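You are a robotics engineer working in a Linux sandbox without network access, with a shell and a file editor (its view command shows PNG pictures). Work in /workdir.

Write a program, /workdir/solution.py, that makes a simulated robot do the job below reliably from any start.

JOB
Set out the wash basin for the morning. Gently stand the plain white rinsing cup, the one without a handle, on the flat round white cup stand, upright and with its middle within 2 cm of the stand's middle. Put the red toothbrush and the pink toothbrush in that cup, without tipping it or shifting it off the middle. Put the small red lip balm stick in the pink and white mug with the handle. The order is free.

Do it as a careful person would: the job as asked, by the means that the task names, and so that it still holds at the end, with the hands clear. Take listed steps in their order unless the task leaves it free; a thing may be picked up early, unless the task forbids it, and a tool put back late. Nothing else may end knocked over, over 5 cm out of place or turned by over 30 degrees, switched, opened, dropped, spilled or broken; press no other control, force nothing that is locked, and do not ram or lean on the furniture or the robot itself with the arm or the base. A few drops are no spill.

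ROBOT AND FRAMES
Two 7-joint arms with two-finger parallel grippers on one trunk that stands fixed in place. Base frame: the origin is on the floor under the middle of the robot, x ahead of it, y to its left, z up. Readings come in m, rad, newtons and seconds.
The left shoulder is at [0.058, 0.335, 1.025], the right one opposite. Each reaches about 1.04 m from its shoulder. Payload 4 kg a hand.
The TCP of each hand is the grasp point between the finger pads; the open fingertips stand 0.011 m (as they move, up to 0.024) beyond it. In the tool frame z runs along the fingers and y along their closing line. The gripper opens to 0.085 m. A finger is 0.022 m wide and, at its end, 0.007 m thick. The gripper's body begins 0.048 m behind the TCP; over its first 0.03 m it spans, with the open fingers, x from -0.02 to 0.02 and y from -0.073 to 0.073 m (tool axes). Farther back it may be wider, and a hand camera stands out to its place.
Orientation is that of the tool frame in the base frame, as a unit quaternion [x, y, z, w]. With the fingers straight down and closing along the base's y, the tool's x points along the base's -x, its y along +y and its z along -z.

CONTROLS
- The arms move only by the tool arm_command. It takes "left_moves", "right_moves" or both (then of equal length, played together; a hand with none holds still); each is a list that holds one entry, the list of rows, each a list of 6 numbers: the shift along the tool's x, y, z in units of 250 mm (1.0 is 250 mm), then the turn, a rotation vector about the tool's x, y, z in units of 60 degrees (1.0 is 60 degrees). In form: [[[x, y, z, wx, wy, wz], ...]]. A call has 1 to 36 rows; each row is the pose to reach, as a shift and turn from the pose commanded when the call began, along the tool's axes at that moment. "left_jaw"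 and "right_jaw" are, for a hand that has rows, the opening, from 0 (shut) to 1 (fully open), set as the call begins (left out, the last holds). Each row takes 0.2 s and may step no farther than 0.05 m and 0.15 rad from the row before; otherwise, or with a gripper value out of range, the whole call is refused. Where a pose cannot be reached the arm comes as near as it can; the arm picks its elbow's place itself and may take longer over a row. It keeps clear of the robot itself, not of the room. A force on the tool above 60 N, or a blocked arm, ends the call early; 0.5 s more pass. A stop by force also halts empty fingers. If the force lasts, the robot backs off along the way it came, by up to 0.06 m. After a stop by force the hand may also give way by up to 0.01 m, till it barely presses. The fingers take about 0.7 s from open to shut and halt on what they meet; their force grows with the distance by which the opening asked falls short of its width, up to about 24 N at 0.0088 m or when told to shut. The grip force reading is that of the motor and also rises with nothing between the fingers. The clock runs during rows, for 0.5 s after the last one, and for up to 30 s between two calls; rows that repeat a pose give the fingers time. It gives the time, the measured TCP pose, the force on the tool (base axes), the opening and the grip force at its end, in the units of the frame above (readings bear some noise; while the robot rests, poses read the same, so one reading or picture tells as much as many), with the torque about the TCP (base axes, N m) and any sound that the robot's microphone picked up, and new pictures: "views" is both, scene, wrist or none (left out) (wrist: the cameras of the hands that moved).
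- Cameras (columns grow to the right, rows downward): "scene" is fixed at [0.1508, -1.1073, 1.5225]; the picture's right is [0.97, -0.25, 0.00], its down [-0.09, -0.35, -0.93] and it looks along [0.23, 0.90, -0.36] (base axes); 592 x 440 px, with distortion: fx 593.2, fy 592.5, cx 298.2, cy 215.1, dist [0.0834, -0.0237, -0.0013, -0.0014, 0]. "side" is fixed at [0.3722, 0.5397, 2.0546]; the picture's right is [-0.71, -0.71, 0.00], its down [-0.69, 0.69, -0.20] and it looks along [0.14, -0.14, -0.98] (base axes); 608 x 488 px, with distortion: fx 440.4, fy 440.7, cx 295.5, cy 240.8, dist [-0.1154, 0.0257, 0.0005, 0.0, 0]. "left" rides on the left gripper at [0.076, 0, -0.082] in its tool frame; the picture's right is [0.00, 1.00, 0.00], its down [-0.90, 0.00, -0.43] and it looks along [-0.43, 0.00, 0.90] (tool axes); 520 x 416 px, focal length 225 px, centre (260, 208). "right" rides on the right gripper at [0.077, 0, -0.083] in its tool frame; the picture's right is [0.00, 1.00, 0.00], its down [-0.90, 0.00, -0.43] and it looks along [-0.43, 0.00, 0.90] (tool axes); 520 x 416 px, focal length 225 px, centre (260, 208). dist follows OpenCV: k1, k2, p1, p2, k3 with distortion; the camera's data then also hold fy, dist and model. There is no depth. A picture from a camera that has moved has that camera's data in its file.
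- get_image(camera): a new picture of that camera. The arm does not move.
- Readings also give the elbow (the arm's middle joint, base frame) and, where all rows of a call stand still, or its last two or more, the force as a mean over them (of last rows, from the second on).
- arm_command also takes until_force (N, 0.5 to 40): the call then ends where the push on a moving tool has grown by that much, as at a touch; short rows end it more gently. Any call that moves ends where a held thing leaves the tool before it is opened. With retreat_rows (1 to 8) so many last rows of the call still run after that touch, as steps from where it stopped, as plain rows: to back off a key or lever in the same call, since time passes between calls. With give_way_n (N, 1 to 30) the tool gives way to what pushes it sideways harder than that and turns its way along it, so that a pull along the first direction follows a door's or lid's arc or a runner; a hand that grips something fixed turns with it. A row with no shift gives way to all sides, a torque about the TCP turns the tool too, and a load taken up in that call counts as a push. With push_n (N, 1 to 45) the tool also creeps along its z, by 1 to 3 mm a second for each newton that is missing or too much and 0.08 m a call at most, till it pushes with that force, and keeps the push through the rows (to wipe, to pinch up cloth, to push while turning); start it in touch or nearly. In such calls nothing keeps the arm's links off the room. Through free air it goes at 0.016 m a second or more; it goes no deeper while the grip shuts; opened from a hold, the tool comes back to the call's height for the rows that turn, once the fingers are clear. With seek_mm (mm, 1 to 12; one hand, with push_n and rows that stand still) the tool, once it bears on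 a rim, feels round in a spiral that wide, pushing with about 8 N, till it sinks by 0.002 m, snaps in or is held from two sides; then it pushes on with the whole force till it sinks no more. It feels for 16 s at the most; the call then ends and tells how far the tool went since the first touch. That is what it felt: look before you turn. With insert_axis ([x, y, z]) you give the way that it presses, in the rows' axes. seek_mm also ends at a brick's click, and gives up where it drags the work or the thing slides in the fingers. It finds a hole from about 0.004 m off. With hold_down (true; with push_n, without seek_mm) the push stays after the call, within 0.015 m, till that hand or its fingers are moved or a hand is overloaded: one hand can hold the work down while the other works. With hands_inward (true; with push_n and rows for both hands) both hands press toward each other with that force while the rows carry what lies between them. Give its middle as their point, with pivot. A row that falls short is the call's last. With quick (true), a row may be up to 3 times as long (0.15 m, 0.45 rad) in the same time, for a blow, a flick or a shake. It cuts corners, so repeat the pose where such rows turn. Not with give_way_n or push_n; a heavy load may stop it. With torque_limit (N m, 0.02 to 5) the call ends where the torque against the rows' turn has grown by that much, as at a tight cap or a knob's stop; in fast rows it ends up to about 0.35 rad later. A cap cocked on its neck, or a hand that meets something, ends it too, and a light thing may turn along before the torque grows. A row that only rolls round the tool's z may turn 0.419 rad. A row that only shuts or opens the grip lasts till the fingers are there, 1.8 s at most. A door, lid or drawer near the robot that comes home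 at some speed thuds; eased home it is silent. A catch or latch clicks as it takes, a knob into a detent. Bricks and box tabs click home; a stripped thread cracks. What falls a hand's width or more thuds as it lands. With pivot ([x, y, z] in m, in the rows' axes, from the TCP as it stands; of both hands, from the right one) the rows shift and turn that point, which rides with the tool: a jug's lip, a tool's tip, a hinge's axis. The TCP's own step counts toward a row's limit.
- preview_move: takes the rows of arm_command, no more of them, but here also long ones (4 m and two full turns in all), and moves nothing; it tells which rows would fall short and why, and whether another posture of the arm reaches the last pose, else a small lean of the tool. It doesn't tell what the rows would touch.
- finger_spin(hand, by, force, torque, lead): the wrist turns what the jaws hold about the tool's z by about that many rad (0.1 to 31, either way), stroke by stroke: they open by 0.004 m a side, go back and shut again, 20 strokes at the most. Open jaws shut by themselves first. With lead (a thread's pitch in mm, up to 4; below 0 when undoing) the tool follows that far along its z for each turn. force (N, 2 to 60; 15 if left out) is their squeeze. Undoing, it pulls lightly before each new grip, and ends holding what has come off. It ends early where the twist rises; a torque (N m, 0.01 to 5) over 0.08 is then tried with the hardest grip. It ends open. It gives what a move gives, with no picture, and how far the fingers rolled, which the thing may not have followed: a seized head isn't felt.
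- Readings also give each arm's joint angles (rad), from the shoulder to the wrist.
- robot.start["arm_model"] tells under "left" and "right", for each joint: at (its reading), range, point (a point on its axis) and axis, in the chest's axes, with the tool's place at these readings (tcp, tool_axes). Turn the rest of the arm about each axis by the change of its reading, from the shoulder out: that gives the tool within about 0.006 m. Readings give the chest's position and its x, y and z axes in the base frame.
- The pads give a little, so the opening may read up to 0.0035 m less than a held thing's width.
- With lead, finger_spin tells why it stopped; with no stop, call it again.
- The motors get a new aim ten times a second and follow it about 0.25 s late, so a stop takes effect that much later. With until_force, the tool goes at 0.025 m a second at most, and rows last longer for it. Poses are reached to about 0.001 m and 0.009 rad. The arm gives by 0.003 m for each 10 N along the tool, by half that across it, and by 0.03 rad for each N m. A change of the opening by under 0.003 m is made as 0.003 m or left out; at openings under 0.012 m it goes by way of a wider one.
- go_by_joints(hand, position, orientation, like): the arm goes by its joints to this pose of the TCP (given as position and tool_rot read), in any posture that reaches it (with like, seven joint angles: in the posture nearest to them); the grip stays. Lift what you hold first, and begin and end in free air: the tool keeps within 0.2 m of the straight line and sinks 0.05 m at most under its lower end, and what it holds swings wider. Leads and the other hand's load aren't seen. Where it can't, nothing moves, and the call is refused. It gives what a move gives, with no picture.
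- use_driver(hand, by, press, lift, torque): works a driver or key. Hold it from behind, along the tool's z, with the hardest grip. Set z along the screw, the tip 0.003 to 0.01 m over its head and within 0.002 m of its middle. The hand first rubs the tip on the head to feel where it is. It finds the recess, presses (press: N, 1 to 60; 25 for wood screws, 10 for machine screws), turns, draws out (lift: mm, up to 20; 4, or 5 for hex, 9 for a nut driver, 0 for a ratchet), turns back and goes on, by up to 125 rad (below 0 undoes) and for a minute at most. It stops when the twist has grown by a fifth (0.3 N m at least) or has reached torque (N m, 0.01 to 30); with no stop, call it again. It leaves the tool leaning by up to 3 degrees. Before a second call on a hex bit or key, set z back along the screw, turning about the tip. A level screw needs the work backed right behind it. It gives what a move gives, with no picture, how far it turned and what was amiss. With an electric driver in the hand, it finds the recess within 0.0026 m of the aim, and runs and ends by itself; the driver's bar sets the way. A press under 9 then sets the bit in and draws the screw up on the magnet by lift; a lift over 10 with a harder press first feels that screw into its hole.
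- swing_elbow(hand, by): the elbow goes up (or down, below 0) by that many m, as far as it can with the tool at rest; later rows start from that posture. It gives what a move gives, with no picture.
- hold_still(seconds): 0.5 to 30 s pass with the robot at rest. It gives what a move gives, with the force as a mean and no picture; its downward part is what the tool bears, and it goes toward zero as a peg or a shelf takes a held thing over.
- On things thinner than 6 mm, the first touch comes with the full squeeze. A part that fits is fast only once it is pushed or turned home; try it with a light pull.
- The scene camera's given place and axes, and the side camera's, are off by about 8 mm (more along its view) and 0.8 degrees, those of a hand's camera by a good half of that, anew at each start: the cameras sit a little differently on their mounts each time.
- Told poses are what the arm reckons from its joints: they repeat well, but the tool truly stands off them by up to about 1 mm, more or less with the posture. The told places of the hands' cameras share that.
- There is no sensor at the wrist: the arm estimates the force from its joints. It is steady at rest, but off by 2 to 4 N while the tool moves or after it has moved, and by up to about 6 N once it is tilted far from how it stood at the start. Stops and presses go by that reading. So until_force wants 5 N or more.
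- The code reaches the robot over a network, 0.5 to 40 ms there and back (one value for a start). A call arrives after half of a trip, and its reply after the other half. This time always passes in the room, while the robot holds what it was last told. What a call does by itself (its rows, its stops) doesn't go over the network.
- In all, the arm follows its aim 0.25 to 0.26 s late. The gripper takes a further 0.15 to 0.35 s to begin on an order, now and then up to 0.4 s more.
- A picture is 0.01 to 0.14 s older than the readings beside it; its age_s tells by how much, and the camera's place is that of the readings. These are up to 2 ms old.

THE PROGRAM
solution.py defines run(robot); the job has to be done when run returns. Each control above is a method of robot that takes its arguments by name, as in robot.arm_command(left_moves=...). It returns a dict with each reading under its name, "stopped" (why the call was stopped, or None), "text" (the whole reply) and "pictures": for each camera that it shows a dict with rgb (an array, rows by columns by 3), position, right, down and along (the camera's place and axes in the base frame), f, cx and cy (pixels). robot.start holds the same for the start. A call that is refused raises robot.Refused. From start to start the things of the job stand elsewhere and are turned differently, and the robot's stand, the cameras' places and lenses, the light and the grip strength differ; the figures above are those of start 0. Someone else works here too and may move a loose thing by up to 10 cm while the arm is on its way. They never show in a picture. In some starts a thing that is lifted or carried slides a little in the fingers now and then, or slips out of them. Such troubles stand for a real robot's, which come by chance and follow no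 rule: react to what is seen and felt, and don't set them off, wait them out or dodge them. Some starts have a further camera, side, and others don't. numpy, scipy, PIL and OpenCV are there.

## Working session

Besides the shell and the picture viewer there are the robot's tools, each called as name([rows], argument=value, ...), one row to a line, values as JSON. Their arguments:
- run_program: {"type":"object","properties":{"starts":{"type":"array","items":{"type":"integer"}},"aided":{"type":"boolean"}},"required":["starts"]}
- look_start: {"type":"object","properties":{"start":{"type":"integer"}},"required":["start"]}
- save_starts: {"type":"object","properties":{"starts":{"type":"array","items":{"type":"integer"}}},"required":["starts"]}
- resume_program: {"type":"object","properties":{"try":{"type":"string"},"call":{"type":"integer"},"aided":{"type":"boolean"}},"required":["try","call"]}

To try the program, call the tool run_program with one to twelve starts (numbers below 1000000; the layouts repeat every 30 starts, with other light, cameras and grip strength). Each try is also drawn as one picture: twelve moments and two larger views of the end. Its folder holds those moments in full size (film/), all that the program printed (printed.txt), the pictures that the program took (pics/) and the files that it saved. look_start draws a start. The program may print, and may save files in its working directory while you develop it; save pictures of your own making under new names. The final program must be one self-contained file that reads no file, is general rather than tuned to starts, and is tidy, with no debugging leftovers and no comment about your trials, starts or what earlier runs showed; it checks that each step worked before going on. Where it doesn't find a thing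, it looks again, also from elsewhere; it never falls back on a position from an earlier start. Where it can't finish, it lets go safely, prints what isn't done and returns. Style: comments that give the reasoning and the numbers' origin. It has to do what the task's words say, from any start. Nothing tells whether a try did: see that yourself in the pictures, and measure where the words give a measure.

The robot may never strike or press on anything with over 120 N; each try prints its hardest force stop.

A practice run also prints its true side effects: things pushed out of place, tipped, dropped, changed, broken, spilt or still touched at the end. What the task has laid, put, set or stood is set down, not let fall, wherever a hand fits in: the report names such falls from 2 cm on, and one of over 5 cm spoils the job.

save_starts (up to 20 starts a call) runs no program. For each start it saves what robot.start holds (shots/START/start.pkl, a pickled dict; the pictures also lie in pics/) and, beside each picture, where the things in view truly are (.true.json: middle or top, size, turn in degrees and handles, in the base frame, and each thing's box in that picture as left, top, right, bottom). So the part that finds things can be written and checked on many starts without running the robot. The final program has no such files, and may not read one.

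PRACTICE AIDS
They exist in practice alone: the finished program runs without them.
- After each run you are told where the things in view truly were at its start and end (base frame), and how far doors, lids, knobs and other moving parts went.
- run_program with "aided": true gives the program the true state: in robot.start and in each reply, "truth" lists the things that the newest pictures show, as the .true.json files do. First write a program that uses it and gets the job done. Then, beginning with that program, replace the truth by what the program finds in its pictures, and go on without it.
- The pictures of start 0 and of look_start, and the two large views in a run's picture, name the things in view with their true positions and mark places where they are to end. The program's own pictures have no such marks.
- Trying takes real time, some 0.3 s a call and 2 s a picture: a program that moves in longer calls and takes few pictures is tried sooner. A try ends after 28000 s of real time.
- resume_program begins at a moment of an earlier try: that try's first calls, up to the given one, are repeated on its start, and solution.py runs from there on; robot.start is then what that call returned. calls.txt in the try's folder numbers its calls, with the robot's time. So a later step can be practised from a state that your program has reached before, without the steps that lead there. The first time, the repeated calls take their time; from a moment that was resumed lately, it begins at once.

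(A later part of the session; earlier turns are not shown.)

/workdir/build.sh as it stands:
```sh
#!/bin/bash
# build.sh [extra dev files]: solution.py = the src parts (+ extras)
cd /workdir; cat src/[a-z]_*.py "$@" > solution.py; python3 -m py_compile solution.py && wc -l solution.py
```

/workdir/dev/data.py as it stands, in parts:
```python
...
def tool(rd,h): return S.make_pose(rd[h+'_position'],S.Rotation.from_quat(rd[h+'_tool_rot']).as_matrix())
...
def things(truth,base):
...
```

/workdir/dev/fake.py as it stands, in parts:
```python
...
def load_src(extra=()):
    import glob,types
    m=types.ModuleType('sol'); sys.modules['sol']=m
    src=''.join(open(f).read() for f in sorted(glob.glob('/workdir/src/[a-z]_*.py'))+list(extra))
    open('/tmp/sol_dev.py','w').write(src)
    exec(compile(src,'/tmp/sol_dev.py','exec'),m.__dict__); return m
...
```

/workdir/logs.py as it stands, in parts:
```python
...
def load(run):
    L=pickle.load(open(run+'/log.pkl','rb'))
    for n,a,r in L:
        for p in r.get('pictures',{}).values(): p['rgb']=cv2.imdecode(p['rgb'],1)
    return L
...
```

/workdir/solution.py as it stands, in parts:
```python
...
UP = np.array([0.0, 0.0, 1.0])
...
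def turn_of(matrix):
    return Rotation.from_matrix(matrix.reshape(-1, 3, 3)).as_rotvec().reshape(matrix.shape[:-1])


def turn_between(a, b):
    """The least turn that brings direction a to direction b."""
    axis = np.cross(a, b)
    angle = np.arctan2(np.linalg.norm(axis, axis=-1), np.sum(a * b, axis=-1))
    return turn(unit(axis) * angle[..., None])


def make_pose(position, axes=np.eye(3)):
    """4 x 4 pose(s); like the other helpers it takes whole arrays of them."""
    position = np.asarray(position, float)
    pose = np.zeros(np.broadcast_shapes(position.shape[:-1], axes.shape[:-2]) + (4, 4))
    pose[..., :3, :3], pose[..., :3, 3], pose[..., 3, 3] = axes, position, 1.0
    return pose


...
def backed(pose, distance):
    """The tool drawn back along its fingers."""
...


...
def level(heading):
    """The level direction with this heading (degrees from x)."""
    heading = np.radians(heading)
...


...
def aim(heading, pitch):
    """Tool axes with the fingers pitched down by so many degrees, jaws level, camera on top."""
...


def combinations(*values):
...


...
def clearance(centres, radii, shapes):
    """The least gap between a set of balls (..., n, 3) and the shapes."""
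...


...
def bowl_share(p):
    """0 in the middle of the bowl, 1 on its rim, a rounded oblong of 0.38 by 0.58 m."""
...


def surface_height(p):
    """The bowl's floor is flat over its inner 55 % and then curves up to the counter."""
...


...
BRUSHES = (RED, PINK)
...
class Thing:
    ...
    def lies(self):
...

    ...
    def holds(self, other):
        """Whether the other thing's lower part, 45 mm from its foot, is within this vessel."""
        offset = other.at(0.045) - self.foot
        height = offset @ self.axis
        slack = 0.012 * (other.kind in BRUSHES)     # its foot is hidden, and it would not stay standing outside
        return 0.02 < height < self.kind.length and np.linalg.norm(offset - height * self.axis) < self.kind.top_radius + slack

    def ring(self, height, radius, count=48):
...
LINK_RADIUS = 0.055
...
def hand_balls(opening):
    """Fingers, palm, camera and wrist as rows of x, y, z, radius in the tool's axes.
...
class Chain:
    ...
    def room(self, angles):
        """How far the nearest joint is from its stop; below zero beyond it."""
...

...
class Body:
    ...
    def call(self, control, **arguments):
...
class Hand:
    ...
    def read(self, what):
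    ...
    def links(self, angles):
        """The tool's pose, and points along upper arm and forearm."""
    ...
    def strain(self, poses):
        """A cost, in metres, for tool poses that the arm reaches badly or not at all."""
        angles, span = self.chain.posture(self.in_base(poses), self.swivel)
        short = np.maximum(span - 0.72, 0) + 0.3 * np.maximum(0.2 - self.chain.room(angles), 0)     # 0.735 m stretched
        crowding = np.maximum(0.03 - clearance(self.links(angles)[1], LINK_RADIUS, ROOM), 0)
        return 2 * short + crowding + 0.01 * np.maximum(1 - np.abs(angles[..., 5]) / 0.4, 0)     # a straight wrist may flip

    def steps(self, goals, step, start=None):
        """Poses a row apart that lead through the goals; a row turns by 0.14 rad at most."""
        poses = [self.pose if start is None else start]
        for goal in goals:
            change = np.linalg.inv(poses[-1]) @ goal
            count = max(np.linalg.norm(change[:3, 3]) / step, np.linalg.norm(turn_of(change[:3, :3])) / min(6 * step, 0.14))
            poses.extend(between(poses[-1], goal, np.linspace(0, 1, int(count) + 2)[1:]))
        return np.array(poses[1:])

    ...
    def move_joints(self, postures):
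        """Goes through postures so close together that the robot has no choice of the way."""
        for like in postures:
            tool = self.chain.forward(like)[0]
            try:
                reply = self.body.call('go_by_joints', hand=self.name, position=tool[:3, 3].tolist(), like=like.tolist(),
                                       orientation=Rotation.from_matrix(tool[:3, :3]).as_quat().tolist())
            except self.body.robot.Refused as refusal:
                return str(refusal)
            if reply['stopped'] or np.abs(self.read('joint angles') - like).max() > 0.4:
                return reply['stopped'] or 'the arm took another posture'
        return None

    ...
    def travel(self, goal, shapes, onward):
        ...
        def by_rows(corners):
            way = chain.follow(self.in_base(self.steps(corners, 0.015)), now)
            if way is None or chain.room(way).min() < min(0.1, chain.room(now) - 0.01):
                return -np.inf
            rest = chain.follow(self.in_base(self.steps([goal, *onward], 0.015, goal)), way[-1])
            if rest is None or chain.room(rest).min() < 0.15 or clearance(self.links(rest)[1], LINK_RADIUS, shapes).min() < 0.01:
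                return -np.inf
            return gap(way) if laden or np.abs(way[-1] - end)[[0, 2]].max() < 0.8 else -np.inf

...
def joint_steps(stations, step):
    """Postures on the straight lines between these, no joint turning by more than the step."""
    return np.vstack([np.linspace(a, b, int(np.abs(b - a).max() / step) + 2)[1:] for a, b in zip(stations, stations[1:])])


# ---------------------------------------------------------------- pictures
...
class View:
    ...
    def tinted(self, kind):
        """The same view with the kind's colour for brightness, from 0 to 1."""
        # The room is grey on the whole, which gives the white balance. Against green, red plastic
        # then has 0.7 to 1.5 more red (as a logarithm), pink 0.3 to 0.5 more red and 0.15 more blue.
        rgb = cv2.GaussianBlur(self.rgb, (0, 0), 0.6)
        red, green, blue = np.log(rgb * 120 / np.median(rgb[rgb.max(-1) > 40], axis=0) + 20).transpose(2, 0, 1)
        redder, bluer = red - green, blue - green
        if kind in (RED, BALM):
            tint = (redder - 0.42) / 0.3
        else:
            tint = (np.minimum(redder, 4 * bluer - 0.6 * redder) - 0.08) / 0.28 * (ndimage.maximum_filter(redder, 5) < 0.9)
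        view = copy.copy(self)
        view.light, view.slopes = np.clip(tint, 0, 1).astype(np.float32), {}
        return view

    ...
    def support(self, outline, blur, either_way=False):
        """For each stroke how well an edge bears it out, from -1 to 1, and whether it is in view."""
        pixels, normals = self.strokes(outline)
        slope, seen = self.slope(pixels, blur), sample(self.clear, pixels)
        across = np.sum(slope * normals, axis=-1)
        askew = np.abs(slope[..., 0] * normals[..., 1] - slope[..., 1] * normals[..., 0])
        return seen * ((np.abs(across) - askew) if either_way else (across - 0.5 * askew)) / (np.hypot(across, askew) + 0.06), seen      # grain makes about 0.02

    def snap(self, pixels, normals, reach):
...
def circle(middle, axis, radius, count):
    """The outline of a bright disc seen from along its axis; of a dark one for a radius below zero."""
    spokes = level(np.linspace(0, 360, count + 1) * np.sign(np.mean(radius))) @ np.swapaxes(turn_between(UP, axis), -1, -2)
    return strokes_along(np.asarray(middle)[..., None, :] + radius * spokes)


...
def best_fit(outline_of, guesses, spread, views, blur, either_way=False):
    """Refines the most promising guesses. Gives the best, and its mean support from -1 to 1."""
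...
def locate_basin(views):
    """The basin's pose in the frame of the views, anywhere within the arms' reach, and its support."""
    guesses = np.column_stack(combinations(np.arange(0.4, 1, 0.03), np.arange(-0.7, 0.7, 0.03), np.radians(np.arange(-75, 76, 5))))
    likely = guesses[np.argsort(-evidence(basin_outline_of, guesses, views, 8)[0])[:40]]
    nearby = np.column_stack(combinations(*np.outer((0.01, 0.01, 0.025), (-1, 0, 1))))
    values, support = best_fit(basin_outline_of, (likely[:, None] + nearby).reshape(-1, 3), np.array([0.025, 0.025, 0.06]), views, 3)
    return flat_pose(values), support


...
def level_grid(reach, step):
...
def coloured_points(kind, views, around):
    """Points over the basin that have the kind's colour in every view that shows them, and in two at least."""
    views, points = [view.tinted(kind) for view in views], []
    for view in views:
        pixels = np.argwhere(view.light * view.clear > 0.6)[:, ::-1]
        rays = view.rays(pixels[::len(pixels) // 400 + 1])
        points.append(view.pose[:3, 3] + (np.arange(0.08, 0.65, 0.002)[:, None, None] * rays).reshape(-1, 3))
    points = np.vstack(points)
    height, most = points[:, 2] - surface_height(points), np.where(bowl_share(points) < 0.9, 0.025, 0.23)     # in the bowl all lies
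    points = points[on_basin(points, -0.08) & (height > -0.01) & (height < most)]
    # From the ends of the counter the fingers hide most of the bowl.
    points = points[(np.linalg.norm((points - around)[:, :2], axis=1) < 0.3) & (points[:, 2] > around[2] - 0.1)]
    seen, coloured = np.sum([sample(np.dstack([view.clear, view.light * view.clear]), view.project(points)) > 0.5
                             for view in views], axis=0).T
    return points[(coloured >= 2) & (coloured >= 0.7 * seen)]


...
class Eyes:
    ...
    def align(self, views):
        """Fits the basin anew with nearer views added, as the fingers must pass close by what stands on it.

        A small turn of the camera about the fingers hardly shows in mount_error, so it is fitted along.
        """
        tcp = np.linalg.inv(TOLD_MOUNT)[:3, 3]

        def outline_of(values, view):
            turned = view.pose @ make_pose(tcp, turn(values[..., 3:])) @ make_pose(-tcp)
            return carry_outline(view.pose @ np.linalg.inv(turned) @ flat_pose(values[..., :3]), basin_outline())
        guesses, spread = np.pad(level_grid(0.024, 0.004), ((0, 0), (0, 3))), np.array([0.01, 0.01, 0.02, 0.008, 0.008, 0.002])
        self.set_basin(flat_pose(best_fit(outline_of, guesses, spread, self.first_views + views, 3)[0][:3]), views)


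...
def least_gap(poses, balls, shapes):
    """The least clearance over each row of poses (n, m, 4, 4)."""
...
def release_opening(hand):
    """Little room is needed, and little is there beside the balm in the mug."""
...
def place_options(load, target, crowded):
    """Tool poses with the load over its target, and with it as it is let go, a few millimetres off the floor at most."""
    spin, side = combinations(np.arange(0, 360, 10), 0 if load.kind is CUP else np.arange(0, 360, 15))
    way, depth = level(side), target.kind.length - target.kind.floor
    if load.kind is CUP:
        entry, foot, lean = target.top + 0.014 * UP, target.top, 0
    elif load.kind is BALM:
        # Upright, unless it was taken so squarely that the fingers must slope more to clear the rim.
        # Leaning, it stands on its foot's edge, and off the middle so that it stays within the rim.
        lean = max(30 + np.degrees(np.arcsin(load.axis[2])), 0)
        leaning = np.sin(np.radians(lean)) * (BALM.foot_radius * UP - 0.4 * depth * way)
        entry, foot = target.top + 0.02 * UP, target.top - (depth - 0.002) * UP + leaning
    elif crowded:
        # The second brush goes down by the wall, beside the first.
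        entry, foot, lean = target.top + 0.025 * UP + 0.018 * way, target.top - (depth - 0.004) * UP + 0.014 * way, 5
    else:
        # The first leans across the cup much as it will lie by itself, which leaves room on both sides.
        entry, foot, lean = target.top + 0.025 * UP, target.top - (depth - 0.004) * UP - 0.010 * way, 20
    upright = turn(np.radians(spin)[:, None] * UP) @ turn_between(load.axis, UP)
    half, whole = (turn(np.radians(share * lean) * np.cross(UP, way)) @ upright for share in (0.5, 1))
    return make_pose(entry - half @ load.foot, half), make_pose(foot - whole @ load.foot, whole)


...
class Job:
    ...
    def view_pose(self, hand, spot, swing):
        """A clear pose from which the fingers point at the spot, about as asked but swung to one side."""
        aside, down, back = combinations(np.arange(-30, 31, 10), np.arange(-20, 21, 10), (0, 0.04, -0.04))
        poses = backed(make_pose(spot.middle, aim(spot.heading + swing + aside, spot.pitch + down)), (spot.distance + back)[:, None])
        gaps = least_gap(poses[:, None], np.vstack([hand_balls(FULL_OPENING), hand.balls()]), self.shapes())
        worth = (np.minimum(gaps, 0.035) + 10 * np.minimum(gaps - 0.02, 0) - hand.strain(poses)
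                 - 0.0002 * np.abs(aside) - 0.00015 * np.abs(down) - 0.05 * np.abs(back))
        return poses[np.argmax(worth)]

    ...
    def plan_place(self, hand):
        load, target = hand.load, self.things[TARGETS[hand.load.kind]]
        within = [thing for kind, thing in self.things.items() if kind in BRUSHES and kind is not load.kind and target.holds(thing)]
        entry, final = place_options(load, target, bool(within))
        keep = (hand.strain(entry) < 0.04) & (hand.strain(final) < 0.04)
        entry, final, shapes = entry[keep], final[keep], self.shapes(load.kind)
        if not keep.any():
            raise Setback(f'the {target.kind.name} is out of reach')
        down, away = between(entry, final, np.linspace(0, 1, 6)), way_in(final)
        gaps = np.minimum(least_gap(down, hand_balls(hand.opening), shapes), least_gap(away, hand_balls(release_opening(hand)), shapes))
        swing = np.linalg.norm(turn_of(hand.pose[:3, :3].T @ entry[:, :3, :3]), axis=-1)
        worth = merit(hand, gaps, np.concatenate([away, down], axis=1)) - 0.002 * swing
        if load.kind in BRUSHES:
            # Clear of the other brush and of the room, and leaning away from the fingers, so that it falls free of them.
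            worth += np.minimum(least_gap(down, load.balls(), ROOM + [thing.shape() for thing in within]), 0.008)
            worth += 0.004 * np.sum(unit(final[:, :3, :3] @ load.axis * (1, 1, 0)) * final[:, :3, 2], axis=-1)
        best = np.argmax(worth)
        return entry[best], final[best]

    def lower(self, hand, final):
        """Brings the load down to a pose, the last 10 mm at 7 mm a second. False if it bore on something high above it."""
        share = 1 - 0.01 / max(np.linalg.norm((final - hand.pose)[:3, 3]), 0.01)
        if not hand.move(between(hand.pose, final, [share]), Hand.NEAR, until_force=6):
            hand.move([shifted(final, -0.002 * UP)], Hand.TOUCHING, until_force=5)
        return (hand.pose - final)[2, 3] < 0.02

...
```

```bash
cd /workdir && cat > /tmp/wrap.py <<'EOF'
import glob
def sub(a,b):
    hits=[f for f in sorted(glob.glob('/workdir/src/[a-z]_*.py')) if a in open(f).read()]
    assert len(hits)==1,(a,hits)
    s=open(hits[0]).read(); assert s.count(a)==1,a
    open(hits[0],'w').write(s.replace(a,b))
sub("""        return 0.02 < height < self.kind.length and np.linalg.norm(offset - height * self.axis) < self.kind.top_radius + slack
""","""        return (0.02 < height < self.kind.length
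                and np.linalg.norm(offset - height * self.axis) < self.kind.top_radius + slack)
""")
sub("""        return 2 * short + crowding + 0.01 * np.maximum(1 - np.abs(angles[..., 5]) / 0.4, 0)     # a straight wrist may flip
""","""        # The last term keeps the wrist bent, as a straight one may flip.
        return 2 * short + crowding + 0.01 * np.maximum(1 - np.abs(angles[..., 5]) / 0.4, 0)
""")
sub("""            count = max(np.linalg.norm(change[:3, 3]) / step, np.linalg.norm(turn_of(change[:3, :3])) / min(6 * step, 0.14))
""","""            count = max(np.linalg.norm(change[:3, 3]) / step,
                        np.linalg.norm(turn_of(change[:3, :3])) / min(6 * step, 0.14))
""")
sub("""                reply = self.body.call('go_by_joints', hand=self.name, position=tool[:3, 3].tolist(), like=like.tolist(),
""","""                reply = self.body.call('go_by_joints', hand=self.name,
                                       position=tool[:3, 3].tolist(), like=like.tolist(),
""")
sub("""            if rest is None or chain.room(rest).min() < 0.15 or clearance(self.links(rest)[1], LINK_RADIUS, shapes).min() < 0.01:
""","""            if (rest is None or chain.room(rest).min() < 0.15
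                    or clearance(self.links(rest)[1], LINK_RADIUS, shapes).min() < 0.01):
""")
sub("""    return np.vstack([np.linspace(a, b, int(np.abs(b - a).max() / step) + 2)[1:] for a, b in zip(stations, stations[1:])])
""","""    return np.vstack([np.linspace(a, b, int(np.abs(b - a).max() / step) + 2)[1:]
                      for a, b in zip(stations, stations[1:])])
""")
sub("""            tint = (np.minimum(redder, 4 * bluer - 0.6 * redder) - 0.08) / 0.28 * (ndimage.maximum_filter(redder, 5) < 0.9)
""","""            tint = ((np.minimum(redder, 4 * bluer - 0.6 * redder) - 0.08) / 0.28
                    * (ndimage.maximum_filter(redder, 5) < 0.9))
""")
sub("""        return seen * ((np.abs(across) - askew) if either_way else (across - 0.5 * askew)) / (np.hypot(across, askew) + 0.06), seen      # grain makes about 0.02
""","""        return (seen * ((np.abs(across) - askew) if either_way else (across - 0.5 * askew))
                / (np.hypot(across, askew) + 0.06), seen)       # grain makes a slope of about 0.02
""")
sub("""    spokes = level(np.linspace(0, 360, count + 1) * np.sign(np.mean(radius))) @ np.swapaxes(turn_between(UP, axis), -1, -2)
""","""    spokes = (level(np.linspace(0, 360, count + 1) * np.sign(np.mean(radius)))
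              @ np.swapaxes(turn_between(UP, axis), -1, -2))
""")
sub("""    guesses = np.column_stack(combinations(np.arange(0.4, 1, 0.03), np.arange(-0.7, 0.7, 0.03), np.radians(np.arange(-75, 76, 5))))
""","""    guesses = np.column_stack(combinations(np.arange(0.4, 1, 0.03), np.arange(-0.7, 0.7, 0.03),
                                           np.radians(np.arange(-75, 76, 5))))
""")
sub("""    values, support = best_fit(basin_outline_of, (likely[:, None] + nearby).reshape(-1, 3), np.array([0.025, 0.025, 0.06]), views, 3)
""","""    values, support = best_fit(basin_outline_of, (likely[:, None] + nearby).reshape(-1, 3),
                               np.array([0.025, 0.025, 0.06]), views, 3)
""")
sub("""    height, most = points[:, 2] - surface_height(points), np.where(bowl_share(points) < 0.9, 0.025, 0.23)     # in the bowl all lies
""","""    # On the counter a thing may stand up; in the bowl all lies.
    height, most = points[:, 2] - surface_height(points), np.where(bowl_share(points) < 0.9, 0.025, 0.23)
""")
sub("""        guesses, spread = np.pad(level_grid(0.024, 0.004), ((0, 0), (0, 3))), np.array([0.01, 0.01, 0.02, 0.008, 0.008, 0.002])
""","""        guesses, spread = (np.pad(level_grid(0.024, 0.004), ((0, 0), (0, 3))),
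                           np.array([0.01, 0.01, 0.02, 0.008, 0.008, 0.002]))
""")
sub('''"""Tool poses with the load over its target, and with it as it is let go, a few millimetres off the floor at most."""''',
    '''"""Tool poses with the load over its target, and with it as it is let go, on the floor or a few mm off it."""''')
sub("""        poses = backed(make_pose(spot.middle, aim(spot.heading + swing + aside, spot.pitch + down)), (spot.distance + back)[:, None])
""","""        poses = backed(make_pose(spot.middle, aim(spot.heading + swing + aside, spot.pitch + down)),
                       (spot.distance + back)[:, None])
""")
sub("""        within = [thing for kind, thing in self.things.items() if kind in BRUSHES and kind is not load.kind and target.holds(thing)]
""","""        within = [thing for kind, thing in self.things.items()
                  if kind in BRUSHES and kind is not load.kind and target.holds(thing)]
""")
sub("""        gaps = np.minimum(least_gap(down, hand_balls(hand.opening), shapes), least_gap(away, hand_balls(release_opening(hand)), shapes))
""","""        gaps = np.minimum(least_gap(down, hand_balls(hand.opening), shapes),
                          least_gap(away, hand_balls(release_opening(hand)), shapes))
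""")
sub("""            # Clear of the other brush and of the room, and leaning away from the fingers, so that it falls free of them.
""","""            # Clear of the other brush and of the room, and leaning away from the fingers, so as to come free of them.
""")
sub('''"""Brings the load down to a pose, the last 10 mm at 7 mm a second. False if it bore on something high above it."""''',
    '''"""Brings the load down to a pose, the last 10 mm at 7 mm a second. False if it bore on something higher."""''')
EOF
python3 /tmp/wrap.py && ./build.sh && awk 'length>120 {print FNR": "length}' solution.py; python3 - <<'EOF'
import ast
def norm(p):
    t=ast.parse(open(p).read())
    for n in ast.walk(t):
        if isinstance(n,(ast.FunctionDef,ast.ClassDef,ast.Module)) and n.body and isinstance(n.body[0],ast.Expr) and isinstance(getattr(n.body[0],'value',None),ast.Constant):
            n.body[0].value.value=''
    return ast.dump(t)
print('same code:',norm('/workdir/solution.py')==norm('/workdir/old/solution_before_wrap.py'))
EOF
grep -n "truth\|open(\|pickle\|imwrite\|start 0\|trial\b" solution.py; cat dev/all.sh; md5sum solution.py
```

```text
1448 solution.py
same code: True
cd /workdir; (python3 dev/fake.py ${1:-0} $(seq 0 14) > /tmp/f1.txt &  python3 dev/fake.py ${1:-0} $(seq 15 31) > /tmp/f2.txt; wait); cat /tmp/f1.txt /tmp/f2.txt
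e95a715bc355fae80a5eadfae6a025ee  solution.py
```

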